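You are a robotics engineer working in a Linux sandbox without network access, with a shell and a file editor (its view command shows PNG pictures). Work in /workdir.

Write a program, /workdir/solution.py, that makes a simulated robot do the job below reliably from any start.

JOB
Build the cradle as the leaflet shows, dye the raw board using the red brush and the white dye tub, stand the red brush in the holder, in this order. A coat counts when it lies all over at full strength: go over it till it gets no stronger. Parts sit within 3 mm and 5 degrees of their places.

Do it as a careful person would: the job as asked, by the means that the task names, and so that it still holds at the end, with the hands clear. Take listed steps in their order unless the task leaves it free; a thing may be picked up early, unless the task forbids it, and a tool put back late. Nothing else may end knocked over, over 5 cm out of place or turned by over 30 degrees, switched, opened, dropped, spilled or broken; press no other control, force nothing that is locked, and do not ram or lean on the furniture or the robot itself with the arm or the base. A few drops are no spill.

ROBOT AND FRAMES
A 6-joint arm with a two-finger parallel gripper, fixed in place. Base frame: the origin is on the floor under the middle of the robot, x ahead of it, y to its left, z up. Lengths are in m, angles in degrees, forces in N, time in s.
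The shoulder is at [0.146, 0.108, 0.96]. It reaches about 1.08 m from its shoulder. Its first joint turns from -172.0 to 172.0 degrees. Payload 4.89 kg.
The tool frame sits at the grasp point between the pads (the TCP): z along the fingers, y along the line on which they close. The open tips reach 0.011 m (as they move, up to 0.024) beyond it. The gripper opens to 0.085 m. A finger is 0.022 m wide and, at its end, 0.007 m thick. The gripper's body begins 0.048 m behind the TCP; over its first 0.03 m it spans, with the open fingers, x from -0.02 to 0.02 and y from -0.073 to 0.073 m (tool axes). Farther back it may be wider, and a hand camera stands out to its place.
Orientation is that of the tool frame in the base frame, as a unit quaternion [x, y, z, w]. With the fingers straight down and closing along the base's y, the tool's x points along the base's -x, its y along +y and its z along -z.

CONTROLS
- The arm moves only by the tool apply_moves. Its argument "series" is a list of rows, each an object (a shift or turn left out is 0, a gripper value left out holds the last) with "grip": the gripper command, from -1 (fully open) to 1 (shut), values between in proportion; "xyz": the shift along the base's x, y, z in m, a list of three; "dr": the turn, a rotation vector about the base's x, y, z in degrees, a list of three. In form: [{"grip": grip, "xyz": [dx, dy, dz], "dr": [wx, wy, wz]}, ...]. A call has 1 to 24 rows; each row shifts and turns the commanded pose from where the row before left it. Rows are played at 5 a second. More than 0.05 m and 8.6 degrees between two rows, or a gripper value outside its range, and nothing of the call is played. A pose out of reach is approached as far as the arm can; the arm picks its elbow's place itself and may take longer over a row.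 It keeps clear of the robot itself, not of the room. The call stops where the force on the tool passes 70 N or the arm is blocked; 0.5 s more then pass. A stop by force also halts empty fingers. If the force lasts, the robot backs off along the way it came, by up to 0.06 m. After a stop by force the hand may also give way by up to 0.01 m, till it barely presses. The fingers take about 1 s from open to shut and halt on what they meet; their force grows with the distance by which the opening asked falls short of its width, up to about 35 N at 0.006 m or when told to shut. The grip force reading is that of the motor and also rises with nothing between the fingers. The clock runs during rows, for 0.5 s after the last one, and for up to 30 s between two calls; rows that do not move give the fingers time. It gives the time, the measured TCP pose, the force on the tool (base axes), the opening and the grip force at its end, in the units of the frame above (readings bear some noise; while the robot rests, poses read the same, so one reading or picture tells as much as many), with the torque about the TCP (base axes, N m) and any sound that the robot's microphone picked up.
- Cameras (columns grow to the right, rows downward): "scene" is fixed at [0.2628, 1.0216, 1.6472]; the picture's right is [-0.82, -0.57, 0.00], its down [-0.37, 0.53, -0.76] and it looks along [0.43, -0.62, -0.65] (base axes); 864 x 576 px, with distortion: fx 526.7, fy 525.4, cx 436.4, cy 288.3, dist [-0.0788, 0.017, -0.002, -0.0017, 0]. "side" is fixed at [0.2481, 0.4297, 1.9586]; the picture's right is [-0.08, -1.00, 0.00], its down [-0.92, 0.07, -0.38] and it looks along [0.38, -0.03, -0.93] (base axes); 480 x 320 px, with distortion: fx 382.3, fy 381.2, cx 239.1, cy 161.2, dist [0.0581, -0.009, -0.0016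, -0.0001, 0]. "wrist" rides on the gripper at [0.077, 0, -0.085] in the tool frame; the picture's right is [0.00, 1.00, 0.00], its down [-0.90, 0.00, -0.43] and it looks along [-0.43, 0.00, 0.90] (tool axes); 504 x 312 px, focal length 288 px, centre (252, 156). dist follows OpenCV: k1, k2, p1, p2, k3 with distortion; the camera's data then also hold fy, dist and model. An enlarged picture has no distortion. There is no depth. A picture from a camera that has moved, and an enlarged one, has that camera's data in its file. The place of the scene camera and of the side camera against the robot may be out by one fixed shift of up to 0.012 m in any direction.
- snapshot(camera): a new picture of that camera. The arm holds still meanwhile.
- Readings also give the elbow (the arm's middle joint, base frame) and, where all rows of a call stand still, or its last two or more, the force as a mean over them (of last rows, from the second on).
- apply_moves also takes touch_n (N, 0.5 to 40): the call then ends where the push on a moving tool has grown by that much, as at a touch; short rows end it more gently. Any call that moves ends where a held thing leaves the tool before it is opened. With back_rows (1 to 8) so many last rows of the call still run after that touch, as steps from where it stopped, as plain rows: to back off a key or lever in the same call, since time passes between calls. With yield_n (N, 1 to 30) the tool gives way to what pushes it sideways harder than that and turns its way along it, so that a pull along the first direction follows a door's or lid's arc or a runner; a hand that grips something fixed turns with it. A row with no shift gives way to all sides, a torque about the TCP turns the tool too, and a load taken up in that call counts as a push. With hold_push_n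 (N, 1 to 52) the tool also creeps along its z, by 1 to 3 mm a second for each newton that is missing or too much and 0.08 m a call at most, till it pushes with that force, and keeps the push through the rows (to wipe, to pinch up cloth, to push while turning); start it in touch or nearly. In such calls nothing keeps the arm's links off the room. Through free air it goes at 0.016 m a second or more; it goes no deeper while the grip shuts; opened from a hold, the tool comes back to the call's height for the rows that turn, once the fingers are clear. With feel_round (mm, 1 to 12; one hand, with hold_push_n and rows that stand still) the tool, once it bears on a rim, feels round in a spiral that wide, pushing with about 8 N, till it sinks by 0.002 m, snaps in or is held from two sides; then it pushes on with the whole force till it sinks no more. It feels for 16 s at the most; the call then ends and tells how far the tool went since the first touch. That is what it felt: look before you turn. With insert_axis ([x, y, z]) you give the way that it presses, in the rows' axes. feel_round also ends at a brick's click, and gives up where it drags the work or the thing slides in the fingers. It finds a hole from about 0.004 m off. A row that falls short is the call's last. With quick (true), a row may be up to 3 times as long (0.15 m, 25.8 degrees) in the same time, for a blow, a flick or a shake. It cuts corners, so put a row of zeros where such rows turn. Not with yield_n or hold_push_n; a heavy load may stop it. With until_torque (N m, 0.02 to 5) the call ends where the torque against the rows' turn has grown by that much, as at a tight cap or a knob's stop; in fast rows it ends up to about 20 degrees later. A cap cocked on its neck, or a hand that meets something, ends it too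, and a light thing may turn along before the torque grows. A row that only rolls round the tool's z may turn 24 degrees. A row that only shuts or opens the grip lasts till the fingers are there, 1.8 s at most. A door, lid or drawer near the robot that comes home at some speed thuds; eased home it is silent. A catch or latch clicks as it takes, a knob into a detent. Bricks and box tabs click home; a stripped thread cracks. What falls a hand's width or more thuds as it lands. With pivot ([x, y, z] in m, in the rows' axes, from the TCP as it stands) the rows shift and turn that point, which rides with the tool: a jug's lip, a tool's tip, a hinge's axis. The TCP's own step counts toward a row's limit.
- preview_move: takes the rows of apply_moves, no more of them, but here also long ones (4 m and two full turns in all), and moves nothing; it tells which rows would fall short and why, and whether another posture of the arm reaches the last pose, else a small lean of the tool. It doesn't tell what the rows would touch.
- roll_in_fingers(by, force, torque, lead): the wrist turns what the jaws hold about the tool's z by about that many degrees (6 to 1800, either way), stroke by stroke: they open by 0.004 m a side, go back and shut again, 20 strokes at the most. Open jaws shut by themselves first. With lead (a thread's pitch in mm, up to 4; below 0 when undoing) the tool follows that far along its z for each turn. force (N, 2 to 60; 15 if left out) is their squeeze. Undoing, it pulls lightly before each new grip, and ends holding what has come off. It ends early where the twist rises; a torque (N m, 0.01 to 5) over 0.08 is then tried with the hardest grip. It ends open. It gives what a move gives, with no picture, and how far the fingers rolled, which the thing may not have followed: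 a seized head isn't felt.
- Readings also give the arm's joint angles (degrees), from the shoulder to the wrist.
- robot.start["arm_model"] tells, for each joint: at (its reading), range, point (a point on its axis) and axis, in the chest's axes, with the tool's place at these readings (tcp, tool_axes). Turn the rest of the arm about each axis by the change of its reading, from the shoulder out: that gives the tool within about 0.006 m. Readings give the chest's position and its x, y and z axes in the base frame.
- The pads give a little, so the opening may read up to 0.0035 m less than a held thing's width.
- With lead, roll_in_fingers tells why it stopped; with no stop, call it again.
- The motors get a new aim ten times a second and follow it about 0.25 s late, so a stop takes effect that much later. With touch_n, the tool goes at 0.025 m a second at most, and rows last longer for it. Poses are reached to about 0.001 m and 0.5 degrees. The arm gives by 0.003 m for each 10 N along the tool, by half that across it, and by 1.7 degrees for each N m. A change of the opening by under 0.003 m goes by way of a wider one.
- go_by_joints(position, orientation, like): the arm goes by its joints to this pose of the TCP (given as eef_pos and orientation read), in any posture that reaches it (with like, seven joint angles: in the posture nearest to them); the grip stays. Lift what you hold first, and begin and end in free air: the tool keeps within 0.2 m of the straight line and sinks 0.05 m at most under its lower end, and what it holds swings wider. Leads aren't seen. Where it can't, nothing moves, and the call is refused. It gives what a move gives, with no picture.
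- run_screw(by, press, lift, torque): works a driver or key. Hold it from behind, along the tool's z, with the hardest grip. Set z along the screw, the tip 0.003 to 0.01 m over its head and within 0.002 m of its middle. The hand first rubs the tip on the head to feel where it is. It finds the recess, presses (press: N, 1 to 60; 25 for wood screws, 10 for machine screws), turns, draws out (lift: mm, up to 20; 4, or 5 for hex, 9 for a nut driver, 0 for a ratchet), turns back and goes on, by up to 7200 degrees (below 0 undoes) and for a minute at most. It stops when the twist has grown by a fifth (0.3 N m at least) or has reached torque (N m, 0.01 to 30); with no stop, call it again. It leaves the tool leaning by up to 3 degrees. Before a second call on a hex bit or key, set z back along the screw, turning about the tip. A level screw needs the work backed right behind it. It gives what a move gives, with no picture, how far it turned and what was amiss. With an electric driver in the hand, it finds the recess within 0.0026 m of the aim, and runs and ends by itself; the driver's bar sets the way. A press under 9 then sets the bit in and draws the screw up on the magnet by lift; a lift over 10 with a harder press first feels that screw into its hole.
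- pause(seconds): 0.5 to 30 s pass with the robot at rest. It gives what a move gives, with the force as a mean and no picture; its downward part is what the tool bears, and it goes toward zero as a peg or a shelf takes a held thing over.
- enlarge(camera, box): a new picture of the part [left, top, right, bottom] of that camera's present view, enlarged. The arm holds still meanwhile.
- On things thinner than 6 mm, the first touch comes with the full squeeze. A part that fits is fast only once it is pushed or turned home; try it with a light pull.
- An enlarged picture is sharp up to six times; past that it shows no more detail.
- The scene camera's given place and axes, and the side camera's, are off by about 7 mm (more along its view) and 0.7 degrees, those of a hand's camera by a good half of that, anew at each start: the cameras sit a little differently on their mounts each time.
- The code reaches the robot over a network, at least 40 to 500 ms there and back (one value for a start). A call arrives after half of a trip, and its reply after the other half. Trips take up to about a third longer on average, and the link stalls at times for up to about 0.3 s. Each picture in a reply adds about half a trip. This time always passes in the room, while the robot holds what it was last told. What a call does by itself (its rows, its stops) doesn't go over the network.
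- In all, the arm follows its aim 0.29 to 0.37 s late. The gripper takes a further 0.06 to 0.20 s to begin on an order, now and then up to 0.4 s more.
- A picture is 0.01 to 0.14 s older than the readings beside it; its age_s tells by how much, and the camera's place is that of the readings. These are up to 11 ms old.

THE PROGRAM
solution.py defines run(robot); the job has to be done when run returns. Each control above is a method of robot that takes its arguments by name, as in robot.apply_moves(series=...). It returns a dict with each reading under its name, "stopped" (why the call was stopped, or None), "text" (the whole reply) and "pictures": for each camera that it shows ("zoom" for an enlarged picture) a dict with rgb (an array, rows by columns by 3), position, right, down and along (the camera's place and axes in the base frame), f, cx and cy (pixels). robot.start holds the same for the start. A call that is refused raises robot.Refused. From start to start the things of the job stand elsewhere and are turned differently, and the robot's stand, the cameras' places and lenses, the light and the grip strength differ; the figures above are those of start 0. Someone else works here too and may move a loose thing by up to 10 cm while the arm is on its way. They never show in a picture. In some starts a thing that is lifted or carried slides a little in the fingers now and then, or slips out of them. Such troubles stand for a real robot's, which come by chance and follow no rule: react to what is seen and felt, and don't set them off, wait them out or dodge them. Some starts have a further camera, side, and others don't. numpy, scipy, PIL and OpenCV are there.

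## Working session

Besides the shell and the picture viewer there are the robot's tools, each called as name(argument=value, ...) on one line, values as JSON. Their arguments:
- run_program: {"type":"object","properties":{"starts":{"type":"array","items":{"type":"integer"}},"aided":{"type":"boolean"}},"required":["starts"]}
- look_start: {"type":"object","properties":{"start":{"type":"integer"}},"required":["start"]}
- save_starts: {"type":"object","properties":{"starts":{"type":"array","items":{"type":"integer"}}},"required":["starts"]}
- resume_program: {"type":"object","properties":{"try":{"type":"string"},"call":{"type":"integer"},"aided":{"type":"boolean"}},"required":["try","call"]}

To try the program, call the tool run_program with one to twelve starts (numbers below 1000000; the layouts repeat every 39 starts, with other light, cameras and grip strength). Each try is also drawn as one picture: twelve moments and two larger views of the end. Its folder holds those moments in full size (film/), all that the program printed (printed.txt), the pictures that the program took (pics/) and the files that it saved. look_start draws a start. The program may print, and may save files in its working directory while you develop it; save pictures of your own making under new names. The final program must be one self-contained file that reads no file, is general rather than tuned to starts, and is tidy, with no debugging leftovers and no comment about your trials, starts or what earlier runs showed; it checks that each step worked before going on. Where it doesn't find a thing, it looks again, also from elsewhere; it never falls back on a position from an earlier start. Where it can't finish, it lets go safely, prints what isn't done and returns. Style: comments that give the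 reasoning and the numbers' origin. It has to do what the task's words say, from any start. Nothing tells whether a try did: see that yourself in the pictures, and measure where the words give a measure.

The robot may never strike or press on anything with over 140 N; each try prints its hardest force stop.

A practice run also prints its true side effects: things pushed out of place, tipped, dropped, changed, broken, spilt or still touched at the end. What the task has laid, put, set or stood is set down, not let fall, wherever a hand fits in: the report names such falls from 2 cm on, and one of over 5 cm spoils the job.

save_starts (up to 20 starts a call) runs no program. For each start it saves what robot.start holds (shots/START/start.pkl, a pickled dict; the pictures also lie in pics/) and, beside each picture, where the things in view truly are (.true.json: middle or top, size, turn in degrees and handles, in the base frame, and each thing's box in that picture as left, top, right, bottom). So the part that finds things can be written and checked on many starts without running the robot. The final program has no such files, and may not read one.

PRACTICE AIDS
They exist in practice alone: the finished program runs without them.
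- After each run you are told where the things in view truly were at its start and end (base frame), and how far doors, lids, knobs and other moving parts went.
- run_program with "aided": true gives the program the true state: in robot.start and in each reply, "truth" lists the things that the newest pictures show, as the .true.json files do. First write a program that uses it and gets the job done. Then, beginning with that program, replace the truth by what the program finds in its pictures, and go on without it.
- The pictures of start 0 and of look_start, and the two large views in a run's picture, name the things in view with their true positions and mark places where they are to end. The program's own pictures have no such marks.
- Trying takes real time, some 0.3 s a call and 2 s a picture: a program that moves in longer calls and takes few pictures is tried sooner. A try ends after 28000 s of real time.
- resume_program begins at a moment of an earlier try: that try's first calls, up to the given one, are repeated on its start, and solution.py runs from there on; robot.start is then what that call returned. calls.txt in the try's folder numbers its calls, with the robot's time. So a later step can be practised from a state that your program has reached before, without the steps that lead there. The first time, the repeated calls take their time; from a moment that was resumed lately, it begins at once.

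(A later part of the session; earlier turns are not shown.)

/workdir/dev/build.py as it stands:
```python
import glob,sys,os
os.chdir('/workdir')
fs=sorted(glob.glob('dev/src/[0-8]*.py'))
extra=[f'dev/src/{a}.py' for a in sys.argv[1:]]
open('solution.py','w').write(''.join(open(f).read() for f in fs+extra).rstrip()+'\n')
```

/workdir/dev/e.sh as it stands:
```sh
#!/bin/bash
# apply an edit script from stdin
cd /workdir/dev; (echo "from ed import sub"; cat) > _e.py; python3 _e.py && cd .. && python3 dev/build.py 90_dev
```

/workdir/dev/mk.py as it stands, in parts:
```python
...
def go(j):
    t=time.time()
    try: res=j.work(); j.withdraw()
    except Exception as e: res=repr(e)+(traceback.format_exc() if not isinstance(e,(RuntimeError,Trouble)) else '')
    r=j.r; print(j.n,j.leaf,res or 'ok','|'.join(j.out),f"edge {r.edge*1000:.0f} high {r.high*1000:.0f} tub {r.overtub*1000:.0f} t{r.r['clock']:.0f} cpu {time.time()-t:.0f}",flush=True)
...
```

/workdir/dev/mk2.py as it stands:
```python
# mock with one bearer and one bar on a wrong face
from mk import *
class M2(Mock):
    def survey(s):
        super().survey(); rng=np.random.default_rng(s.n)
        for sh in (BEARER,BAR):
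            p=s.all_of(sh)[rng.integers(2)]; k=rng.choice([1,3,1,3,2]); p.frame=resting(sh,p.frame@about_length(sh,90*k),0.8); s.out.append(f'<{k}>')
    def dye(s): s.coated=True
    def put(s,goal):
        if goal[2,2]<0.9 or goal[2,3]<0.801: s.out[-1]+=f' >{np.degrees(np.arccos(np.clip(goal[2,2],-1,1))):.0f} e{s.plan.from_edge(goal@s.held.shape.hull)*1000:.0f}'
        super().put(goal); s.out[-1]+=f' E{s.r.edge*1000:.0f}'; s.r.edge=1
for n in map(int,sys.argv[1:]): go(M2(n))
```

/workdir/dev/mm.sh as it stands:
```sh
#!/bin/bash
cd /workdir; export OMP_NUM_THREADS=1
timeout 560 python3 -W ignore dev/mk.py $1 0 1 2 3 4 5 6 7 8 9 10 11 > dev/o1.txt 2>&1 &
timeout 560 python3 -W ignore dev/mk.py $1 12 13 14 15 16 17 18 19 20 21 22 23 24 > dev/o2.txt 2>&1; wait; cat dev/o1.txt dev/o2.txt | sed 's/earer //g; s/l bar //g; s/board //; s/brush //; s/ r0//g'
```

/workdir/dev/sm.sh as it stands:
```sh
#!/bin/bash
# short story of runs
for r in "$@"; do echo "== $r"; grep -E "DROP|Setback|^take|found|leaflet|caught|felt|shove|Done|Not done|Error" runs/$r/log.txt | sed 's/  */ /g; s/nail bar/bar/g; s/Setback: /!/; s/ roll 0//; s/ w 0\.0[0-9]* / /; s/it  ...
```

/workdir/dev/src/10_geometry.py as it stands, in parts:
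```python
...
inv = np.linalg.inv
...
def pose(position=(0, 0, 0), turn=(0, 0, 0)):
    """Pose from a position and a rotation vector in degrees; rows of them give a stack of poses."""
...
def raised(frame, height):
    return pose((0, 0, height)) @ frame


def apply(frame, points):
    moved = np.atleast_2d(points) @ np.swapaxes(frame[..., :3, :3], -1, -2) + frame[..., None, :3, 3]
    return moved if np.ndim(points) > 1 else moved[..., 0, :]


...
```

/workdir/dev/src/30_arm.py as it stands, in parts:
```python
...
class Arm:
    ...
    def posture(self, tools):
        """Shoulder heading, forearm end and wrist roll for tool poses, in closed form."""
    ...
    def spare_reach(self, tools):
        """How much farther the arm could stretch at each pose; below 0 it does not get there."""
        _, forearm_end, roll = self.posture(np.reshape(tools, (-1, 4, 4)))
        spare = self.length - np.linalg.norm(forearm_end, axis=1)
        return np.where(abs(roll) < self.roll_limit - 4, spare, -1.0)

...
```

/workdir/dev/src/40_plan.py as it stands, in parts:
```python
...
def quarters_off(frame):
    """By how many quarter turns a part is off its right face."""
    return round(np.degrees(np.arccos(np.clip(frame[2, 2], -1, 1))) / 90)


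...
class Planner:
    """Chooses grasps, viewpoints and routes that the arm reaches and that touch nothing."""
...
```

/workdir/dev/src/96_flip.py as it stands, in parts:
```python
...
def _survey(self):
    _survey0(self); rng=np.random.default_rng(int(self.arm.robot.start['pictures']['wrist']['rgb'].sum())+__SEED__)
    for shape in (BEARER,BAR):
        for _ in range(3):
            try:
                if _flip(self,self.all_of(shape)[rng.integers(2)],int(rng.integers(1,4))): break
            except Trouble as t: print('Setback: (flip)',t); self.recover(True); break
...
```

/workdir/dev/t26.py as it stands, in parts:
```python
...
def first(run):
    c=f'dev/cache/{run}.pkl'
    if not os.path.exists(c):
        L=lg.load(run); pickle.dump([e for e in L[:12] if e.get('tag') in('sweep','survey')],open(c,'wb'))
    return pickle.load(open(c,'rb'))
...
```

```bash
cd /workdir && cat > dev/mk3.py <<'EOF'
import sys; A=sys.argv[1:]; sys.argv[1:]=[]
from mk2 import *
_r=Planner.route
def route(s,end,moving,obst,load=None):
    P=_r(s,end,moving,obst,load)
    if load is not None and abs(end[2,1])>0.5:
        C=[s.arm.tool]+[p for p,q in zip(P,P[1:]) if np.allclose(p,q)]
        for c in C: print('   ',(apply(inv(s.origin)@c,load)*1000).round(),(s.origin[:3,:3].T@c[:3,2]).round(2),(s.origin[:3,:3].T@c[:3,0]).round(2),s.arm.posture(c[None])[2].round(),s.arm.spare_reach(c).round(3))
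        print()
    return P
Planner.route=route
for n in map(int,A): go(M2(n))
EOF
python3 -W ignore dev/mk3.py 9 11 4 13 | cut -c1-110
```

```text
    [332. 145.  33.] [ 0.57 -0.01 -0.82] [ 0.82 -0.01  0.57] [123.] [0.168]
    [332. 365.  33.] [ 0.57 -0.01 -0.82] [ 0.82 -0.01  0.57] [134.] [0.327]
    [310. 340.  45.] [-0.57 -0.65 -0.49] [-0.82  0.46  0.35] [-1.] [0.219]
    [310. 120.  38.] [-0.57 -0.65 -0.49] [-0.82  0.46  0.35] [-27.] [0.129]

    [310. 118.  34.] [ 0.34  0.   -0.94] [0.94 0.   0.34] [118.] [0.138]
    [310. 120.  38.] [ 0.34 -0.75 -0.57] [0.94 0.27 0.21] [111.] [0.262]

    [-216.   74.   37.] [ 0. -0. -1.] [-0.97  0.24 -0.  ] [-91.] [0.255]
    [-216.  135.   47.] [ 0. -0. -1.] [-0.97  0.24 -0.  ] [-92.] [0.312]
    [-230.  130.   57.] [-0.  -0.8 -0.6] [ 1. -0. -0.] [84.] [0.492]
    [-230.   60.   38.] [-0.  -0.8 -0.6] [ 1. -0. -0.] [85.] [0.417]

9 (361, 37) ok <2>|<3>|earer c1.9 r0 t15 h41 E109|earer c7.8 r0 t35 >127 e69 h29 E-160|earer c6.3 r0 t20 >37 e
    [313. 149.  34.] [ 0.34 -0.01 -0.94] [ 0.94 -0.03  0.34] [123.] [0.093]
    [313. 364.  34.] [ 0.34 -0.01 -0.94] [ 0.94 -0.03  0.34] [133.] [0.247]
    [310. 340.  46.] [-0.34 -0.75 -0.57] [-0.94  0.27  0.21] [-25.] [0.196]
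    [310. 120.  38.] [-0.34 -0.75 -0.57] [-0.94  0.27  0.21] [-46.] [0.085]

    [-240.  108.   37.] [ 0. -0. -1.] [-0.47  0.88 -0.  ] [-38.] [0.277]
    [-230.  120.   38.] [ 0.  -0.8 -0.6] [-1. -0. -0.] [-100.] [0.435]

11 (361, 37) ok <1>|<1>|earer c4.1 r5 t15 h40 E126|earer c6.6 r0 t20 >37 e69 h30 E-167|earer c0.6 r0 t15 h41 E
    [301.  78.  33.] [ 0.  0. -1.] [-1.  0. -0.] [-70.] [0.035]
    [301. 223.  68.] [ 0.  0. -1.] [-1.  0. -0.] [-66.] [0.149]
    [310. 200.  80.] [-0.  -0.8 -0.6] [ 1. -0. -0.] [118.] [0.193]
    [310.  90.  38.] [-0.  -0.8 -0.6] [ 1. -0. -0.] [114.] [0.117]

    [310.  88.  34.] [ 0.34 -0.   -0.94] [ 0.94 -0.    0.34] [111.] [0.055]
    [310.  90.  38.] [ 0.34 -0.75 -0.57] [0.94 0.27 0.21] [105.] [0.198]

    [-212.    8.   85.] [-0.41 -0.08 -0.91] [ 0.89  0.17 -0.42] [79.] [0.092]
    [-212.    8.   85.] [-0.41 -0.08 -0.91] [ 0.89  0.17 -0.42] [79.] [0.092]
    [-200.    0.   96.] [-0.72 -0.42 -0.55] [-0.34  0.91 -0.25] [-24.] [0.21]
    [-200.    0.   38.] [-0.72 -0.42 -0.55] [-0.34  0.91 -0.25] [-24.] [0.21]

4 (361, 37) ok <2>|<1>|earer c0.8 r0 t25 h41 E61|earer c11.8 r0 t0 >127 e99 h63 E-18|earer c6.4 r0 t20 >37 e99
    [325. 110.  33.] [ 0.57  0.02 -0.82] [0.82 0.03 0.57] [108.] [0.149]
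    [325. 180.  33.] [ 0.57  0.02 -0.82] [0.82 0.03 0.57] [110.] [0.211]
    [264. 213.  33.] [ 0.57  0.02 -0.82] [0.82 0.03 0.57] [105.] [0.27]
    [310. 190.  45.] [-0.57 -0.65 -0.49] [-0.82  0.46  0.35] [-36.] [0.222]
    [310. 120.  38.] [-0.57 -0.65 -0.49] [-0.82  0.46  0.35] [-43.] [0.174]

    [310. 118.  34.] [-0.26 -0.   -0.97] [-0.97 -0.    0.26] [-61.] [0.06]
    [310. 120.  38.] [-0.26 -0.77 -0.58] [-0.97  0.21  0.16] [-61.] [0.213]

    [-209.    3.   49.] [-0. -0. -1.] [ 1.   -0.07 -0.  ] [79.] [0.116]
    [-200.   -0.   44.] [-0.8 -0.  -0.6] [-0.  1. -0.] [2.] [0.117]

    [-202.   -0.   37.] [ 0.  0. -1.] [ 0. -1. -0.] [167.] [0.056]
    [-202.  110.   37.] [ 0.  0. -1.] [ 0. -1. -0.] [165.] [0.165]
    [-170.  110.   47.] [ 0.8 -0.  -0.6] [ 0.  1. -0.] [-47.] [0.231]
    [-170.    0.   38.] [ 0.8 -0.  -0.6] [ 0.  1. -0.] [-42.] [0.133]

13 (361, 37) ok <2>|<2>|earer c0.9 r0 t10 h111 E44|earer c7.8 r0 t35 >127 e69 h29 E-8|earer c6.1 r0 t15 >37 e6
```

```bash
cd /workdir && dev/e.sh <<'EOF'
sub('40','''            if wrong:  # the part should gain a face by it, and have 7 cm of bench to tumble on
                first.cost += 10 * (quarters_off(at_rest) == wrong)
''','''            if wrong:  # it should gain a face, not be swung end for end, and have 7 cm of bench to tumble on
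                first.cost += 10 * (quarters_off(at_rest) == wrong) + 2 * (spot[:3, 0] @ part.frame[:3, 0] < 0)
''')
sub('40','''    @staticmethod
    def detours(start, end):''','''    def detours(self, start, end):''')
sub('40','''                            [start, up, early, above, end], [start, up, late, above, end])
''','''                            [start, up, early, above, end], [start, up, late, above, end])
            # In front of the leaflet a bearer has no room to swing round; over the plate it has.
            over_plate = np.array([self.origin[0, 3] - back, self.origin[1, 3], z])
            yield [start, raised(start, z - a[2]), pose(over_plate - a) @ start,
                   pose(over_plate - b) @ end, raised(end, z - b[2]), end]
''')
EOF
python3 dev/build.py; export OMP_NUM_THREADS=1; (timeout 570 python3 -W ignore dev/mk2.py 4 13 16 17 18 19 20 21 22 23 24 25 26 27 > dev/o1.txt 2>&1 & timeout 570 python3 -W ignore dev/mk2.py 9 10 11 28 29 30 31 32 33 34 35 36 37 38 > dev/o2.txt 2>&1; wait); cat dev/o1.txt dev/o2.txt | sed 's/earer /B/g; s/l bar /b/g; s/board //; s/brush //; s/ r0//g; s/(361, 37)//; s/|c[0-9.]* t[^|]*cpu/ cpu/; s/ t[0-9na]* / /g'
```

```text
4  ok <2>|<1>|Bc0.8 h41 E61|Bc11.5 >127 e99 h22 E115|Bc6.4 >37 e99 h22 E115|Bc0.6 h31 E108|bc3.1 h52 E53|bc9.5 >37 e137 h80 E197|bc0.5 h52 E205 cpu 12
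13  ok <2>|<2>|Bc0.9 h41 E44|Bc7.4 >127 e69 h22 E85|Bc6.1 >37 e69 h22 E85|Bc0.5 h31 E78|bc3.8 h52 E88|bc6.9 >127 e137 h22 E202|bc9.3 >37 e137 h22 E204|bc0.5 h52 E205 cpu 18
16  ok <1>|<1>|Bc0.6 h111 E42|Bc6.2 >37 e99 h22 E110|Bc0.6 h31 E108|bc3.8 h52 E42|bc8.0 >37 e85 h31 E125|bc0.9 h52 E141 cpu 12
17  ok <2>|<1>|Bc0.6 h111 E46|Bc10.5 >127 e99 h22 E115|Bc6.1 >37 e99 h22 E115|Bc0.5 h31 E108|bc3.0 h77 E84|bc9.9 >37 e55 h22 E97|bc0.6 h52 E99 cpu 16
18  ok <3>|<3>|Bc2.6 h41 E42|Bc6.1 >37 e69 h22 E85|Bc0.5 h31 E58|bc5.7 r5 h77 E95|bc10.5 >37 e68 h31 E42|bc0.8 h62 E80 cpu 20
19  ok <1>|<2>|Bc1.0 h111 E49|Bc8.4 >37 e99 h50 E88|Bc0.5 h31 E108|bc6.2 h92 E-5|bc6.7 >127 e69 h22 E56|bc8.1 >37 e68 h22 E85|bc0.8 h52 E80 cpu 31
20  ok <3>|<1>|Bc0.6 h111 E48|Bc7.1 >37 e99 h22 E115|Bc0.6 h31 E108|bc4.1 >0 e100 h22 E115|bc3.4 h52 E92|bc8.1 >37 e68 h22 E43|bc0.8 h52 E80 cpu 24
21  ok <3>|<3>|Bc3.3 h41 E112|Bc6.3 >37 e69 h22 E67|Bc0.6 h31 E58|bc3.3 h62 E75|bc10.5 >37 e68 h31 E63|bc0.8 h52 E80 cpu 16
22  ok <3>|<1>|Bc0.6 h41 E51|Bc6.2 >37 e69 h22 E85|Bc0.6 h31 E58|bc3.2 h52 E57|bc8.3 >37 e115 h66 E154|bc0.6 h52 E171 cpu 14
23  ok <3>|<3>|Bc2.3 h41 E121|Bc8.2 >37 e39 h22 E55|Bc0.6 h31 E48|bc3.0 h52 E44|bc10.5 >37 e68 h81 E53|bc0.8 h52 E80 cpu 12
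24  ok <3>|<1>|Bc2.3 r5 h41 E122|Bc6.2 >37 e69 h22 E52|Bc0.5 h31 E78|bc3.2 h77 E59|bc8.2 >37 e107 h32 E127|bc1.0 h52 E175 cpu 13
25  ok <1>|<1>|Bc0.6 h41 E56|Bc8.3 >37 e129 h57 E116|Bc0.6 h51 E132|bc6.2 h77 E46|bc9.0 >37 e55 h31 E68|bc0.9 h52 E99 cpu 36
26  ok <1>|<3>|Bc0.6 h111 E52|Bc8.4 >37 e99 h50 E88|Bc0.5 h31 E108|bc3.7 h52 E59|bc8.2 >37 e137 h22 E202|bc1.0 h77 E95 cpu 32
27  ok <3>|<3>|Bc0.8 h41 E107|Bc6.1 >37 e69 h22 E55|Bc0.5 h31 E58|bc3.9 h52 E89|bc8.2 >37 e107 h22 E161|bc1.1 h52 E95 cpu 17
9  ok <2>|<3>|Bc1.9 h41 E109|Bc9.5 >127 e39 h22 E55|Bc6.3 >37 e69 h22 E57|Bc0.6 h31 E58|bc4.0 h52 E53|bc10.0 >37 e55 h22 E115|bc0.9 h52 E99 cpu 17
10  ok <2>|<3>|Bc0.6 h111 E43|Bc8.1 >127 e99 h22 E106|Bc6.1 >37 e99 h22 E115|Bc0.5 h31 E108|bc3.7 h52 E115|bc9.2 >37 e55 h22 E83|bc0.9 h52 E79 cpu 17
11  ok <1>|<1>|Bc4.1 r5 h40 E126|Bc8.4 >37 e75 h65 E56|Bc0.7 h51 E123|bc4.8 h52 E113|bc8.1 >37 e68 h22 E85|bc0.8 h52 E80 cpu 27
28  ok <2>|<2>|Bc0.6 h111 E53|Bc8.2 >127 e99 h22 E113|Bc6.1 >37 e99 h22 E115|Bc0.6 h31 E108|bc4.8 h52 E117|bc6.7 >127 e69 h22 E47|bc8.1 >37 e68 h22 E85|bc0.8 h52 E80 cpu 21
29  ok <1>|<1>|Bc3.3 h41 E68|Bc8.6 >37 e99 h50 E87|Bc0.6 h31 E108|bc3.5 h52 E101|bc9.1 >37 e55 h22 E97|bc0.9 h52 E99 cpu 22
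30  ok <3>|<1>|Bc2.3 r5 h41 E122|Bc6.3 >37 e69 h22 E40|Bc0.6 h31 E58|bc3.7 h52 E50|bc9.5 >37 e55 h22 E115|bc0.9 h52 E119 cpu 19
31  ok <2>|<1>|Bc0.6 h41 E54|Bc8.4 >127 e99 h22 E115|Bc6.4 >37 e99 h22 E115|Bc0.6 h31 E108|bc3.3 h77 E75|bc8.0 >37 e107 h22 E172|bc0.6 h77 E105 cpu 19
32  ok <1>|<1>|Bc0.6 h41 E25|Bc6.2 >37 e69 h22 E85|Bc0.5 h31 E58|bc4.5 h77 E41|bc8.1 >37 e68 h22 E85|bc0.8 h52 E80 cpu 11
33  ok <1>|<1>|Bc0.6 h41 E61|Bc16.7 r-5 >90 e104 h22 E115|Bc6.2 >37 e99 h22 E115|Bc0.6 h31 E108|bc3.1 h62 E71|bc8.1 >37 e68 h22 E48|bc0.8 h52 E80 cpu 16
34  ok <1>|<2>|Bc1.9 h41 E87|Bc8.1 >37 e45 h65 E39|Bc0.7 h66 E91|bc3.3 h92 E66|bc6.7 >127 e99 h22 E106|bc8.0 >37 e98 h22 E115|bc0.8 h52 E95 cpu 32
35  ok <3>|<1>|Bc6.2 >37 e99 h50 E64|Bc0.6 h51 E68|Bc7.2 r5 h31 E125|bc3.2 h52 E49|bc8.0 >37 e85 h22 E141|bc0.9 h52 E141 cpu 17
36  ok <1>|<3>|Bc0.6 h41 E100|Bc8.5 >37 e75 h65 E41|Bc0.7 h51 E98|bc3.7 h77 E80|bc8.2 >37 e68 h22 E63|bc0.8 h52 E80 cpu 36
37  ok <3>|<3>|Bc2.4 h41 E112|Bc6.1 >37 e69 h22 E59|Bc0.5 h31 E58|bc3.2 h52 E58|bc8.3 >37 e107 h22 E170|bc1.1 h52 E65 cpu 13
38  ok <1>|<3>|Bc1.1 h41 E107|Bc8.4 >37 e75 h50 E47|Bc0.7 h51 E128|bc4.0 >0 e107 h22 E165|bc3.0 h52 E53|bc8.2 >37 e68 h22 E85|bc0.8 h52 E80 cpu 34
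```

```bash
cd /workdir && dev/mm.sh 361,37 | sed 's/(361, 37)//; s/ t[0-9na]* / /g' | cut -c1-170; python3 dev/build.py 90_dev 96_flip && sed -i 's/__SEED__/1/' solution.py && python3 -c "import solution"
```

```text
0  ok c0.6 h111|c1.6 h31|c4.5 h52|c0.8 h52|c0.5 h78|c0.3 t25|[ 0. 30. 92.] h56 edge 23 high 111 tub 0 cpu 13
1  ok c0.6 h41|c0.6 h31|c3.2 h92|c1.3 h52|c0.5 h78|c0.3 t25|[-0. 30. 92.] h56 edge 52 high 92 tub 0 cpu 15
2  ok c0.6 h41|c1.7 h31|c3.3 h52|c1.0 h52|c0.5 h78|c0.3 t25|[-0. 30. 92.] h56 edge 55 high 78 tub 0 cpu 11
3  ok c0.6 h41|c0.6 h31|c3.2 h122|c0.8 h77|c0.5 h78|c0.3 t25|[-0. 30. 92.] h56 edge 43 high 122 tub 66 cpu 14
4  ok c0.8 h41|c3.3 r5 h40|c3.1 h52|c0.7 h70|c0.5 h78|c0.3 t25|[-0. 30. 92.] h56 edge 53 high 78 tub 0 cpu 10
5  ok c0.6 h41|c0.6 h31|c3.7 h52|c0.9 h52|c0.5 h78|c0.3 t25|[-0. 30. 92.] h56 edge 49 high 78 tub 0 cpu 12
6  ok c0.6 h41|c0.6 h31|c4.4 h70|c3.5 h52|c1.0 h52|c0.5 h78|c0.3 t25|[-0. 30. 92.] h56 edge 52 high 78 tub 0 cpu 20
7  ok c0.8 h111|c0.6 h31|c3.4 h52|c0.8 h52|c0.5 h78|c0.3 t25|[-0. 30. 92.] h56 edge 36 high 111 tub 0 cpu 13
8  ok c0.6 h41|c0.6 h31|c3.7 h52|c0.8 h52|c0.5 h78|c0.3 t25|[-0. 30. 92.] h56 edge 47 high 78 tub 0 cpu 14
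9  ok c1.9 h41|c0.6 h31|c3.2 h52|c0.7 h52|c0.5 h78|c0.3 t25|[-0. 30. 92.] h56 edge 46 high 78 tub 0 cpu 15
10  ok c0.6 h111|c0.6 h31|c3.7 h52|c0.8 h52|c0.5 h78|c0.3 t25|[-0. 30. 92.] h56 edge 43 high 111 tub 0 cpu 15
11  ok c0.6 h41|c4.1 r5 h40|c3.1 h52|c0.9 h52|c0.5 h78|c0.3 t25|[ 0. 30. 92.] h56 edge 56 high 78 tub 0 cpu 12
12  ok c0.8 h151|c1.1 h81|c3.1 h77|c0.8 h52|c0.6 h78|c0.3 t25|[-0. 30. 92.] h56 edge 47 high 151 tub 0 cpu 13
13  ok c0.9 h41|c0.6 h31|c3.8 h52|c0.8 h42|c0.5 h78|c0.3 t25|[-0. 30. 92.] h56 edge 44 high 78 tub 0 cpu 14
14  ok c0.6 h41|c0.6 h31|c3.2 h52|c0.8 h52|c0.5 h78|c0.3 t25|[ 0. 30. 92.] h56 edge 50 high 78 tub 0 cpu 13
15  ok c0.7 h41|c0.6 h31|c3.2 h62|c5.8 r5 h51|c0.5 h78|c0.3 t25|[-0. 30. 92.] h56 edge 52 high 78 tub 0 cpu 14
16  ok c0.6 h111|c0.6 h31|c3.8 h52|c0.7 h52|c0.6 h78|c0.3 t25|[ 0. 30. 92.] h56 edge 42 high 111 tub 0 cpu 13
17  ok c0.6 h111|c2.6 r5 h31|c3.0 h77|c0.7 h52|c0.5 h78|c0.3 t25|[ 0. 30. 92.] h56 edge 46 high 111 tub 0 cpu 13
18  ok c2.7 h41|c0.6 h31|c3.7 h52|c0.6 h77|c0.5 h78|c0.3 t25|[-0. 30. 92.] h56 edge 42 high 78 tub 0 cpu 14
19  ok c1.0 h41|c0.6 h31|c3.1 h52|c0.7 h52|c0.5 h78|c0.3 t25|[-0. 30. 92.] h56 edge 24 high 78 tub 0 cpu 13
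20  ok c0.6 h111|c2.3 r5 h31|c3.2 h52|c0.8 h52|c0.5 h78|c0.3 t25|[-0. 30. 92.] h56 edge 43 high 111 tub 0 cpu 16
21  ok c3.2 h41|c0.6 h31|c3.2 h62|c0.9 h52|c0.5 h78|c0.3 t25|[ 0. 30. 92.] h56 edge 63 high 78 tub 0 cpu 14
22  ok c0.6 h41|c0.6 h31|c3.2 h52|c0.9 h52|c0.5 h78|c0.3 t25|[-0. 30. 92.] h56 edge 51 high 78 tub 0 cpu 14
23  ok c2.0 h41|c1.6 h31|c3.0 h52|c0.8 h77|c0.6 h78|c0.3 t30|[-0. 30. 92.] h56 edge 44 high 78 tub 0 cpu 11
24  ok c0.6 h41|c2.3 r5 h31|c3.2 h77|c0.8 h52|c0.5 h78|c0.3 t25|[-0. 30. 92.] h56 edge 52 high 78 tub 0 cpu 13
```

run_program(starts=[0,2,4,9,11,13,21,29], aided=true)

```text
start 0: the program ran to its end; ended at 1085 s after 663 calls; force stops 0; side effects: none; picture: runs/062_start0/film.png
truly, at the start (base frame, m): notched bearer middle [0.573, 0.597, 0.812], turned 92.0 degrees; short nail bar middle [0.613, 0.009, 0.818], turned 0.0 degrees; notched bearer middle [0.67, 0.578, 0.812], turned -86.0 degrees; short nail bar middle [0.667, 0.042, 0.818], turned 1.0 degrees; raw board middle [0.615, 0.274, 0.808], turned -95.0 degrees; red brush middle [0.778, -0.015, 0.886], turned -90.0 degrees; white dye tub middle [0.777, 0.097, 0.828], turned -91.0 degrees; holder top [0.778, -0.015, 0.804], turned -90.0 degrees
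truly, at the end (base frame, m): notched bearer middle [0.713, 0.29, 0.821], turned 90.0 degrees; short nail bar middle [0.755, 0.386, 0.838], turned -90.0 degrees; notched bearer middle [0.797, 0.29, 0.821], turned -90.0 degrees; short nail bar middle [0.756, 0.196, 0.838], turned -90.0 degrees; raw board middle [0.755, 0.29, 0.864], turned -90.0 degrees; red brush middle [0.778, -0.015, 0.886], turned -90.0 degrees; white dye tub middle [0.777, 0.097, 0.828], turned -91.0 degrees; holder top [0.778, -0.015, 0.804], turned -90.0 degrees
Done: cradle built, board dyed, brush in its holder. | setbacks 1

start 2: the program ran to its end; ended at 1165 s after 653 calls; force stops 0; side effects: none; picture: runs/062_start2/film.png
truly, at the start (base frame, m): notched bearer middle [0.71, 0.55, 0.812], turned -89.0 degrees; short nail bar middle [0.705, -0.006, 0.818], turned 163.0 degrees; notched bearer middle [0.768, 0.525, 0.812], turned -85.0 degrees; short nail bar middle [0.789, -0.176, 0.818], turned 107.0 degrees; raw board middle [0.708, 0.244, 0.808], turned -88.0 degrees; red brush middle [0.878, -0.065, 0.886], turned -90.0 degrees; white dye tub middle [0.841, 0.027, 0.828], turned 40.0 degrees; holder top [0.878, -0.065, 0.804], turned -90.0 degrees
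truly, at the end (base frame, m): notched bearer middle [0.813, 0.24, 0.821], turned -90.0 degrees; short nail bar middle [0.856, 0.334, 0.838], turned -90.0 degrees; notched bearer middle [0.897, 0.24, 0.821], turned -90.0 degrees; short nail bar middle [0.855, 0.145, 0.838], turned -90.0 degrees; raw board middle [0.855, 0.24, 0.864], turned -90.0 degrees; red brush middle [0.878, -0.065, 0.886], turned -90.0 degrees; white dye tub middle [0.841, 0.027, 0.828], turned 40.0 degrees; holder top [0.878, -0.065, 0.804], turned -90.0 degrees
Done: cradle built, board dyed, brush in its holder. | setbacks 2

start 4: the program ran to its end; ended at 738 s after 424 calls; force stops 0; side effects: none; picture: runs/062_start4/film.png
truly, at the start (base frame, m): notched bearer middle [0.761, 0.546, 0.812], turned -93.0 degrees; short nail bar middle [0.78, -0.042, 0.818], turned -54.0 degrees; notched bearer middle [0.827, 0.491, 0.812], turned -90.0 degrees; short nail bar middle [0.897, -0.022, 0.818], turned -169.0 degrees; raw board middle [0.78, 0.221, 0.808], turned -80.0 degrees; red brush middle [0.928, -0.115, 0.886], turned -90.0 degrees; white dye tub middle [0.902, -0.235, 0.828], turned -78.0 degrees; holder top [0.928, -0.115, 0.804], turned -90.0 degrees
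truly, at the end (base frame, m): notched bearer middle [0.947, 0.189, 0.821], turned -90.0 degrees; short nail bar middle [0.905, 0.094, 0.838], turned -90.0 degrees; notched bearer middle [0.863, 0.19, 0.821], turned -90.0 degrees; short nail bar middle [0.905, 0.285, 0.838], turned -90.0 degrees; raw board middle [0.904, 0.19, 0.864], turned -90.0 degrees; red brush middle [0.928, -0.115, 0.886], turned -90.0 degrees; white dye tub middle [0.902, -0.235, 0.828], turned -78.0 degrees; holder top [0.928, -0.115, 0.804], turned -90.0 degrees
Done: cradle built, board dyed, brush in its holder. | setbacks 1

start 9: the program ran to its end; ended at 668 s after 350 calls; force stops 0; side effects: none; picture: runs/062_start9/film.png
truly, at the start (base frame, m): notched bearer middle [0.66, 0.572, 0.812], turned -91.0 degrees; short nail bar middle [0.653, -0.024, 0.818], turned 177.0 degrees; notched bearer middle [0.709, 0.555, 0.812], turned -89.0 degrees; short nail bar middle [0.731, 0.024, 0.818], turned -14.0 degrees; raw board middle [0.646, 0.216, 0.808], turned -90.0 degrees; red brush middle [0.828, -0.065, 0.886], turned -90.0 degrees; white dye tub middle [0.841, 0.051, 0.828], turned -77.0 degrees; holder top [0.828, -0.065, 0.804], turned -90.0 degrees
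truly, at the end (base frame, m): notched bearer middle [0.847, 0.24, 0.821], turned -90.0 degrees; short nail bar middle [0.806, 0.145, 0.838], turned -90.0 degrees; notched bearer middle [0.763, 0.24, 0.821], turned -90.0 degrees; short nail bar middle [0.805, 0.334, 0.838], turned -90.0 degrees; raw board middle [0.805, 0.24, 0.864], turned -90.0 degrees; red brush middle [0.828, -0.065, 0.886], turned -90.0 degrees; white dye tub middle [0.841, 0.051, 0.828], turned -77.0 degrees; holder top [0.828, -0.065, 0.804], turned -90.0 degrees
Done: cradle built, board dyed, brush in its holder. | setbacks 1

start 11: the program ran to its end; ended at 850 s after 378 calls; force stops 0; side effects: none; picture: runs/062_start11/film.png
truly, at the start (base frame, m): notched bearer middle [0.706, 0.603, 0.812], turned -92.0 degrees; short nail bar middle [0.833, -0.112, 0.818], turned 47.0 degrees; notched bearer middle [0.776, 0.616, 0.812], turned -85.0 degrees; short nail bar middle [0.747, 0.05, 0.818], turned -62.0 degrees; raw board middle [0.716, 0.276, 0.808], turned -91.0 degrees; red brush middle [0.878, -0.015, 0.886], turned -90.0 degrees; white dye tub middle [0.894, 0.086, 0.828], turned -93.0 degrees; holder top [0.878, -0.015, 0.804], turned -90.0 degrees
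truly, at the end (base frame, m): notched bearer middle [0.897, 0.29, 0.821], turned -90.0 degrees; short nail bar middle [0.856, 0.385, 0.838], turned -90.0 degrees; notched bearer middle [0.813, 0.29, 0.821], turned -90.0 degrees; short nail bar middle [0.855, 0.195, 0.838], turned -90.0 degrees; raw board middle [0.854, 0.29, 0.864], turned -90.0 degrees; red brush middle [0.878, -0.015, 0.886], turned -90.0 degrees; white dye tub middle [0.894, 0.086, 0.828], turned -93.0 degrees; holder top [0.878, -0.015, 0.804], turned -90.0 degrees
Done: cradle built, board dyed, brush in its holder. | setbacks 0

start 13: the program ran to its end; ended at 1150 s after 520 calls; force stops 0; side effects: none; picture: runs/062_start13/film.png
truly, at the start (base frame, m): notched bearer middle [0.694, 0.437, 0.812], turned -90.0 degrees; short nail bar middle [0.738, -0.044, 0.818], turned 23.0 degrees; notched bearer middle [0.745, 0.465, 0.812], turned -88.0 degrees; short nail bar middle [0.852, -0.069, 0.818], turned -4.0 degrees; raw board middle [0.72, 0.169, 0.808], turned 80.0 degrees; red brush middle [0.878, -0.165, 0.886], turned -90.0 degrees; white dye tub middle [0.785, -0.279, 0.828], turned 81.0 degrees; holder top [0.878, -0.165, 0.804], turned -90.0 degrees
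truly, at the end (base frame, m): notched bearer middle [0.813, 0.14, 0.821], turned -90.0 degrees; short nail bar middle [0.855, 0.045, 0.838], turned -90.0 degrees; notched bearer middle [0.897, 0.14, 0.821], turned -90.0 degrees; short nail bar middle [0.856, 0.235, 0.838], turned -90.0 degrees; raw board middle [0.855, 0.14, 0.864], turned 90.0 degrees; red brush middle [0.878, -0.165, 0.886], turned -90.0 degrees; white dye tub middle [0.785, -0.279, 0.828], turned 81.0 degrees; holder top [0.878, -0.165, 0.804], turned -90.0 degrees
Done: cradle built, board dyed, brush in its holder. | setbacks 0

start 21: the program ran to its end; ended at 1301 s after 719 calls; force stops 0; side effects: none; picture: runs/062_start21/film.png
truly, at the start (base frame, m): notched bearer middle [0.617, 0.567, 0.812], turned -91.0 degrees; short nail bar middle [0.613, 0.063, 0.818], turned -4.0 degrees; notched bearer middle [0.662, 0.588, 0.812], turned -89.0 degrees; short nail bar middle [0.687, -0.11, 0.818], turned 38.0 degrees; raw board middle [0.632, 0.296, 0.808], turned -90.0 degrees; red brush middle [0.778, -0.015, 0.886], turned -90.0 degrees; white dye tub middle [0.778, 0.09, 0.828], turned -30.0 degrees; holder top [0.778, -0.015, 0.804], turned -90.0 degrees
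truly, at the end (base frame, m): notched bearer middle [0.797, 0.29, 0.821], turned -90.0 degrees; short nail bar middle [0.754, 0.194, 0.838], turned -90.0 degrees; notched bearer middle [0.713, 0.29, 0.821], turned -90.0 degrees; short nail bar middle [0.756, 0.385, 0.838], turned -90.0 degrees; raw board middle [0.755, 0.29, 0.864], turned -90.0 degrees; red brush middle [0.778, -0.015, 0.886], turned -90.0 degrees; white dye tub middle [0.778, 0.09, 0.828], turned -30.0 degrees; holder top [0.778, -0.015, 0.804], turned -90.0 degrees
Done: cradle built, board dyed, brush in its holder. | setbacks 5

start 29: the program ran to its end; ended at 1506 s after 787 calls; force stops 0; side effects: none; picture: runs/062_start29/film.png
truly, at the start (base frame, m): notched bearer middle [0.668, 0.596, 0.812], turned -90.0 degrees; short nail bar middle [0.77, -0.138, 0.818], turned -110.0 degrees; notched bearer middle [0.713, 0.6, 0.812], turned -92.0 degrees; short nail bar middle [0.697, -0.015, 0.818], turned 149.0 degrees; raw board middle [0.666, 0.304, 0.808], turned -91.0 degrees; red brush middle [0.828, -0.015, 0.886], turned -90.0 degrees; white dye tub middle [0.836, 0.088, 0.828], turned 158.0 degrees; holder top [0.828, -0.015, 0.804], turned -90.0 degrees
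truly, at the end (base frame, m): notched bearer middle [0.763, 0.29, 0.821], turned 90.0 degrees; short nail bar middle [0.806, 0.195, 0.838], turned -90.0 degrees; notched bearer middle [0.847, 0.29, 0.821], turned -90.0 degrees; short nail bar middle [0.805, 0.385, 0.838], turned -90.0 degrees; raw board middle [0.806, 0.29, 0.864], turned -90.0 degrees; red brush middle [0.828, -0.015, 0.886], turned -90.0 degrees; white dye tub middle [0.836, 0.088, 0.828], turned 158.0 degrees; holder top [0.828, -0.015, 0.804], turned -90.0 degrees
Done: cradle built, board dyed, brush in its holder. | setbacks 5
```

```bash
cd /workdir && for n in 0 2 4 9 11 13 21 29; do W=100 N=70 dev/sm.sh 062_start$n | grep -v -E "leaflet|Done|felt True" | sed 's/ at \[.*//; s/\[0\.[0-9 .-]*\] //; s/take //; s/ t=\([0-9]*\)\.[0-9] cost/@\1/; s/ err \[[^]]*\] yaw [-0-9.]*//; s/bearer/B/g; s/bar/b/g; s/ found /F/' | tr '\n' '|'; echo; done
```

```text
== 062_start0|DROP flip B 2|B@31 2.2|B@114 2.8|DROP flip b 2|b@193 3.6|b@260 1.4|Fq0.78 B |Fq0.83 b |B@358 1.4|B@420 8.7|Fq0.75 B tilt 90/90|B@483 7.5| felt False| felt False|!the B would not go into its place|Fq0.86 B|B@696 0.7|b@767 5.2|b@829 6.6|Fq0.88 b tilt 90/90|b@902 8.0|Fq0.93 b|b@964 0.8|board@1020 0.5|
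== 062_start2|DROP flip B 1|B@34 4.5 roll -5|B@114 4.8|DROP flip b 2|b@195 4.3|b@282 0.8|Fq0.77 B tilt 90/90|Fq0.81 [ 0.79 -0.176 0.836] b tilt 180/180|B@389 1.2|B@461 7.0|!the fingers met something on the way down to the B|Fq0.80 B tilt 90/90|B@502 7.0| felt False| felt False|!the B would not go into its place|Fq0.88 B|B@737 1.0|b@796 3.3|b@858 6.7|Fq0.90 [ 0.776 -0.14 0.815] b tilt 90/90|b@940 9.1|Fq0.87 [ 0.761 -0.133 0.8 ] b|b@1012 0.9|board@1090 0.5|
== 062_start4|DROP flip B 3|B@32 1.3|!(flip) slip|DROP flip b 2|b@83 1.2| felt False|b@179 0.8|Fq0.88 B|Fq0.78 [ 0.78 -0.043 0.836] b tilt 180/180|B@271 0.8|B@331 2.7 roll 5|b@403 3.1|b@459 6.8|Fq0.84 [ 0.765 -0.04 0.815] b tilt 90/90|b@538 8.1|Fq0.91 [ 0.777 -0.04 0.8 ] b|b@611 0.8|board@665 0.5|
== 062_start9|DROP flip B 1|B@32 2.7|!(flip) slip|DROP flip b 1|b@88 1.4|b@160 3.3|Fq0.90 B|Fq0.89 [ 0.663 -0.023 0.815] b tilt 90/90|B@252 2.2|B@317 3.5 roll 5|b@378 4.4|b@442 10.3|Fq0.94 b|b@528 0.8|board@590 0.5|
== 062_start11|DROP flip b 2|b@41 1.2|b@148 0.8|Fq0.79 b tilt 180/180|B@242 0.6|B@321 3.5 roll 5|b@392 4.7|b@479 7.7|Fq0.80 b tilt 90/90|b@592 9.1|Fq0.88 b|b@676 0.9|board@758 0.5|
== 062_start13|DROP flip B 2|B@41 2.0|B@155 2.9|DROP flip b 3|b@241 1.2|b@312 5.9|Fq0.87 B tilt 180/180|Fq0.83 [ 0.746 -0.041 0.815] b tilt 90/90|B@428 1.6|B@501 9.3|Fq0.82 B tilt 90/90|B@590 6.0|Fq0.87 B|B@671 0.5|b@741 7.3|b@818 6.3|b@891 10.2|Fq0.93 [ 0.77 -0.055 0.8 ] b|b@989 0.9|board@1074 0.5|
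== 062_start21|DROP flip B 3|B@35 7.1|B@119 5.8|DROP flip b 2|b@197 1.2|b@267 0.9|!(flip) slip|Fq0.80 B tilt 90/90|Fq0.85 b tilt 90/90|B@355 3.4|B@415 6.5|!slip|Fq0.80 B tilt 90/90|B@480 16.2 roll -5| felt False| felt False|!the B would not go into its place|Fq0.79 [ 0.775 -0.213 0.812] B tilt 90/90|B@645 6.5| felt False| felt False|!the B would not go into its place|Fq0.90 [ 0.776 -0.205 0.8 ] B|B@880 0.8|b@955 3.7|!slip|Fq0.85 [ 0.701 -0.109 0.8 ] b|b@1015 3.7|b@1087 9.2|Fq0.94 b|b@1169 0.8|board@1230 0.5|
== 062_start29|DROP flip B 2|B@34 7.4|B@132 5.0|DROP flip b 2|b@212 3.0|b@287 1.2|!(flip) the arm fell short of its aim|Fq0.87 B |Fq0.73 [ 0.776 -0.14 0.868] b |B@381 5.6 roll 5|!slip|Fq0.93 B|!the fingers had no room around the B|Fq0.87 B |B@493 15.6|Fq0.70 [ 0.73 -0.225 0.812] B err yaw 0.4 tilt 90/90|B@589 0.7|B@665 6.7|Fq0.89 [ 0.707 -0.206 0.8 ] B|B@743 0.7|b@806 4.3|b@874 5.8| felt False| felt False|!the b would not go into its place|Fq0.88 b tilt 90/90|b@1167 4.7|b@1243 9.0|!the b lies otherwise than was planned for|b@1267 9.1|Fq0.89 b|b@1361 0.6|board@1423 0.5|
```

```bash
cd /workdir && grep -A14 "take bearer t=483" runs/062_start0/log.txt | cut -c1-130; grep -A7 "take bearer t=461" runs/062_start2/log.txt | cut -c1-130; grep -A8 "take bearer t=502" runs/062_start2/log.txt | cut -c1-130; grep -A8 "take bearer t=480" runs/062_start21/log.txt | cut -c1-130; grep -A8 "take bearer t=645" runs/062_start21/log.txt | cut -c1-130;  grep -A8 "take nail bar t=874" runs/062_start29/log.txt | cut -c1-130; grep -A8 "take bearer t=590" runs/062_start13/log.txt | cut -c1-130; grep -A8 "take bearer t=665" runs/062_start29/log.txt | cut -c1-130
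```

```text
take bearer t=483.3 cost 7.5 roll 0 w 0.023 at [-6. 30. 11.] z [-0.    0.42 -0.91]
   sight #42/1 q0.82 bearer err [ 1.2  1.1 -0.5] yaw -0.4 tilt 90/90
   sight #43/1 q0.77 bearer err [ 0.9  0.5 -0.5] yaw -0.6 tilt 90/90
   hold #44 q0.95 moved [-2.   4.7  1. ] [-0.   0.1 -0.7] bearer err [ 1.5 -0.9  4. ] yaw -0.3 tilt 90/90
   hold #45 q0.97 moved [-0.5  0.9 -0.9] [ 0.  -0.1  0.2] bearer err [-4.3 -2.1  4. ] yaw 0.0 tilt 37/37
   pressed left 4.3 off [0.3 0. ] F [-2.46  0.52  6.31]
   felt False at [-3.1 -1.9  1.2] in 56s F [-1.4  0.7  2.8]
   seat False left 4.1 F [-1.4  0.7  2.8]
   hold #46 q0.98 moved [-0.5  0.1  0.2] [ 0.  -0.  -0.1] bearer err [-3.4 -2.7  3.4] yaw 0.1 tilt 38/38
   pressed left 4.1 off [0.3 0. ] F [-0.66  1.67  4.78]
   felt False at [-3.  -2.3  1.9] in 70s F [-0.8  0.   3. ]
   seat False left 4.2 F [-0.8  0.   3. ]
Setback: the bearer would not go into its place
find_again bearer [0.632 0.568 0.811] # 47
   found q0.86 [0.633 0.57  0.8  ] bearer err [ 0.3  0.4 -0.4] yaw 0.5
take bearer t=461.5 cost 7.0 roll 0 w 0.023 at [-7. 30. 11.] z [-0.    0.5  -0.87]
   sight #35/1 q0.83 bearer err [ 1.5  0.3 -0.2] yaw 0.3 tilt 90/90
   sight #36/1 q0.79 bearer err [ 1.  -0.3 -0.2] yaw 0.2 tilt 90/90
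Setback: the fingers met something on the way down to the bearer
find_again bearer [0.699 0.549 0.812] # 37
   found q0.80 [0.659 0.495 0.812] bearer err [ 1.1  0.4 -0.2] yaw 0.4 tilt 90/90
   staged 7.0 [280. 127.   7.]
take bearer t=502.4 cost 7.0 roll 0 w 0.023 at [ 7. 30. 11.] z [ 0.   -0.5  -0.87]
take bearer t=502.4 cost 7.0 roll 0 w 0.023 at [ 7. 30. 11.] z [ 0.   -0.5  -0.87]
   sight #40/1 q0.92 bearer err [ 1.9  0.2 -0.2] yaw 0.3 tilt 90/90
   sight #41/1 q0.69 bearer err [ 1.3  1.  -0.2] yaw 0.5 tilt 90/90
   hold #42 q0.93 moved [2.2 4.3 0.5] [ 0. -0.  1.] bearer err [1.  3.3 4. ] yaw 0.3 tilt 90/90
   hold #43 q0.94 moved [ 0.8  1.1 -0.6] [ 0.  -0.  -0.1] bearer err [-3.6  3.4  3.4] yaw 0.9 tilt 37/37
   pressed left 3.7 off [-0.4 -0.1] F [ 1.81 -0.67  4.4 ]
   felt False at [-2.9 -1.9  1.3] in 78s F [-1.8  0.5  3.5]
   seat False left 3.6 F [-1.8  0.5  3.5]
   hold #44 q0.99 moved [ 0.7 -0.2 -0.1] [0. 0. 0.] bearer err [-4.3  4.3  3.2] yaw 0.1 tilt 37/37
take bearer t=480.2 cost 16.2 roll -5 w 0.023 at [17. 16. 11.] z [ 0.   -0.09 -1.  ]
   sight #40/1 q0.86 bearer err [ 2.  -0.  -0.2] yaw -0.2 tilt 90/90
   sight #41/1 q0.95 bearer err [ 2.2 -0.1 -0.2] yaw -0.2 tilt 90/90
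   hold #42 q0.97 moved [0.6 3.4 1.2] [ 0.1 -0.  -0.7] bearer err [1.1 0.5 3. ] yaw -0.2 tilt 85/86
   hold #43 q0.96 moved [0.2 1.  0.3] [ 0.1  0.1 -0.6] bearer err [2.  0.9 3.7] yaw -0.2 tilt 90/90
   pressed left 3.3 off [0.3 0.3] F [0.58 1.48 6.46]
   felt False at [-3.  -0.3  0. ] in 31s F [0.2 0.9 2.5]
   seat False left 3.0 F [0.2 0.9 2.5]
   hold #44 q0.96 moved [ 0.   0.3 -0.2] [ 0.1 -0.  -1. ] bearer err [ 1.9 -0.   3. ] yaw -0.0 tilt 90/90
take bearer t=645.6 cost 6.5 roll 0 w 0.023 at [  6. -30.  11.] z [ 0.    0.42 -0.91]
   sight #48/1 q0.82 bearer err [ 2.2  0.1 -0.2] yaw 0.0 tilt 90/90
   sight #49/1 q0.72 bearer err [ 2.2 -0.4 -0.2] yaw -0.2 tilt 90/90
   hold #50 q0.94 moved [ 1.8 -4.2  1.3] [ 0.   0.1 -0.8] bearer err [ 1.4 -2.4  3.8] yaw -0.0 tilt 90/90
   hold #51 q0.98 moved [ 0.7 -0.9 -1.1] [-0. -0.  0.] bearer err [-3.8 -2.7  3.8] yaw -0.2 tilt 37/37
   pressed left 3.8 off [-0.6 -0.3] F [-0.43  1.2   4.88]
   felt False at [-3.  -2.1 -1.7] in 71s F [2.2 0.6 2.9]
   seat False left 3.7 F [2.2 0.6 2.9]
   hold #52 q0.99 moved [0.5 0.5 0. ] [-0.  -0.1 -0.2] bearer err [-3.1 -2.9  3.6] yaw 0.7 tilt 37/37
take nail bar t=874.5 cost 5.8 roll 0 w 0.030 at [-23.   0.  26.] z [ 0.77 -0.02 -0.64]
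   sight #73/1 q0.60 nail bar err [11.4  0.6 -1.8] yaw 179.9 tilt 0/155
   sight #74/1 q0.56 nail bar err [10.8  0.5 -1.8] yaw 179.9 tilt 0/155
   hold #75 q0.41 moved [-0.2  3.2  5.6] [ 0.  -0.5  0.3] nail bar err [10.6 -2.   7. ] yaw -180.0 tilt 0/142
   hold #76 q0.64 moved [-0.4 -0.2  2.1] [-0.  -0.   0.1] nail bar err [10.  -2.8  9.1] yaw -179.8 tilt 0/142
   pressed left 15.3 off [0.4 0.4] F [ 0.01 -0.08  5.02]
   felt True at [ 0.1 -3.2 -2.1] in 34s F [ 1.  -0.6  1.2]
   felt False at [-2.7 -3.3 -0.6] in 90s F [-0.3  2.   3. ]
   seat False left 12.6 F [-0.3  2.   3. ]
take bearer t=590.6 cost 6.0 roll 0 w 0.023 at [ 2. 29. 11.] z [ 0.   -0.17 -0.98]
   sight #42/1 q0.89 bearer err [-0.  -0.6 -0.1] yaw 0.2 tilt 90/90
   sight #43/1 q0.73 bearer err [-0.4 -0.1 -0.1] yaw 0.1 tilt 90/90
   hold #44 q0.97 moved [ 1.1  3.8 -0.9] [ 0.  -0.1  0.2] bearer err [0.1 0.6 3.1] yaw 0.1 tilt 90/90
   hold #45 q0.98 moved [-0.9 -1.8 -0.9] [-0.  0. -0.] bearer err [-2.1  0.2  0.8] yaw 0.2 tilt 37/37
   pressed left 0.1 off [0.  0.4] F [-0.04 -0.18  4.51]
   seat True left 0.1 F [-0.04 -0.18  4.51]
find_again bearer [0.727 0.45  0.8  ] # 46
   found q0.87 [0.725 0.451 0.8  ] bearer err [-0.9  0.5 -0. ] yaw 0.1
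take bearer t=665.7 cost 6.7 roll 0 w 0.023 at [-7. 30. 11.] z [-0.36  0.35 -0.87]
   sight #56/1 q0.81 bearer err [0.4 1.9 0.1] yaw 0.3 tilt 90/90
   sight #57/1 q0.76 bearer err [1.1 0.5 0.1] yaw 0.1 tilt 90/90
   hold #58 q0.88 moved [-3.1  0.7  0.5] [ 0.1 -0.3 -0.5] bearer err [ 1.6 -0.4  0.6] yaw -0.2 tilt 90/90
   hold #59 q0.85 moved [-0.7  0.8 -1. ] [ 0.1 -0.1 -0.1] bearer err [-1.4 -2.7  0.8] yaw -0.9 tilt 37/37
   pressed left 0.6 off [-0.   0.2] F [0.51 2.39 5.16]
   seat True left 0.6 F [0.51 2.39 5.16]
find_again bearer [ 0.708 -0.209  0.8  ] # 60
   found q0.89 [ 0.707 -0.206  0.8  ] bearer err [-0.3  1.5  0.2] yaw -0.3
```

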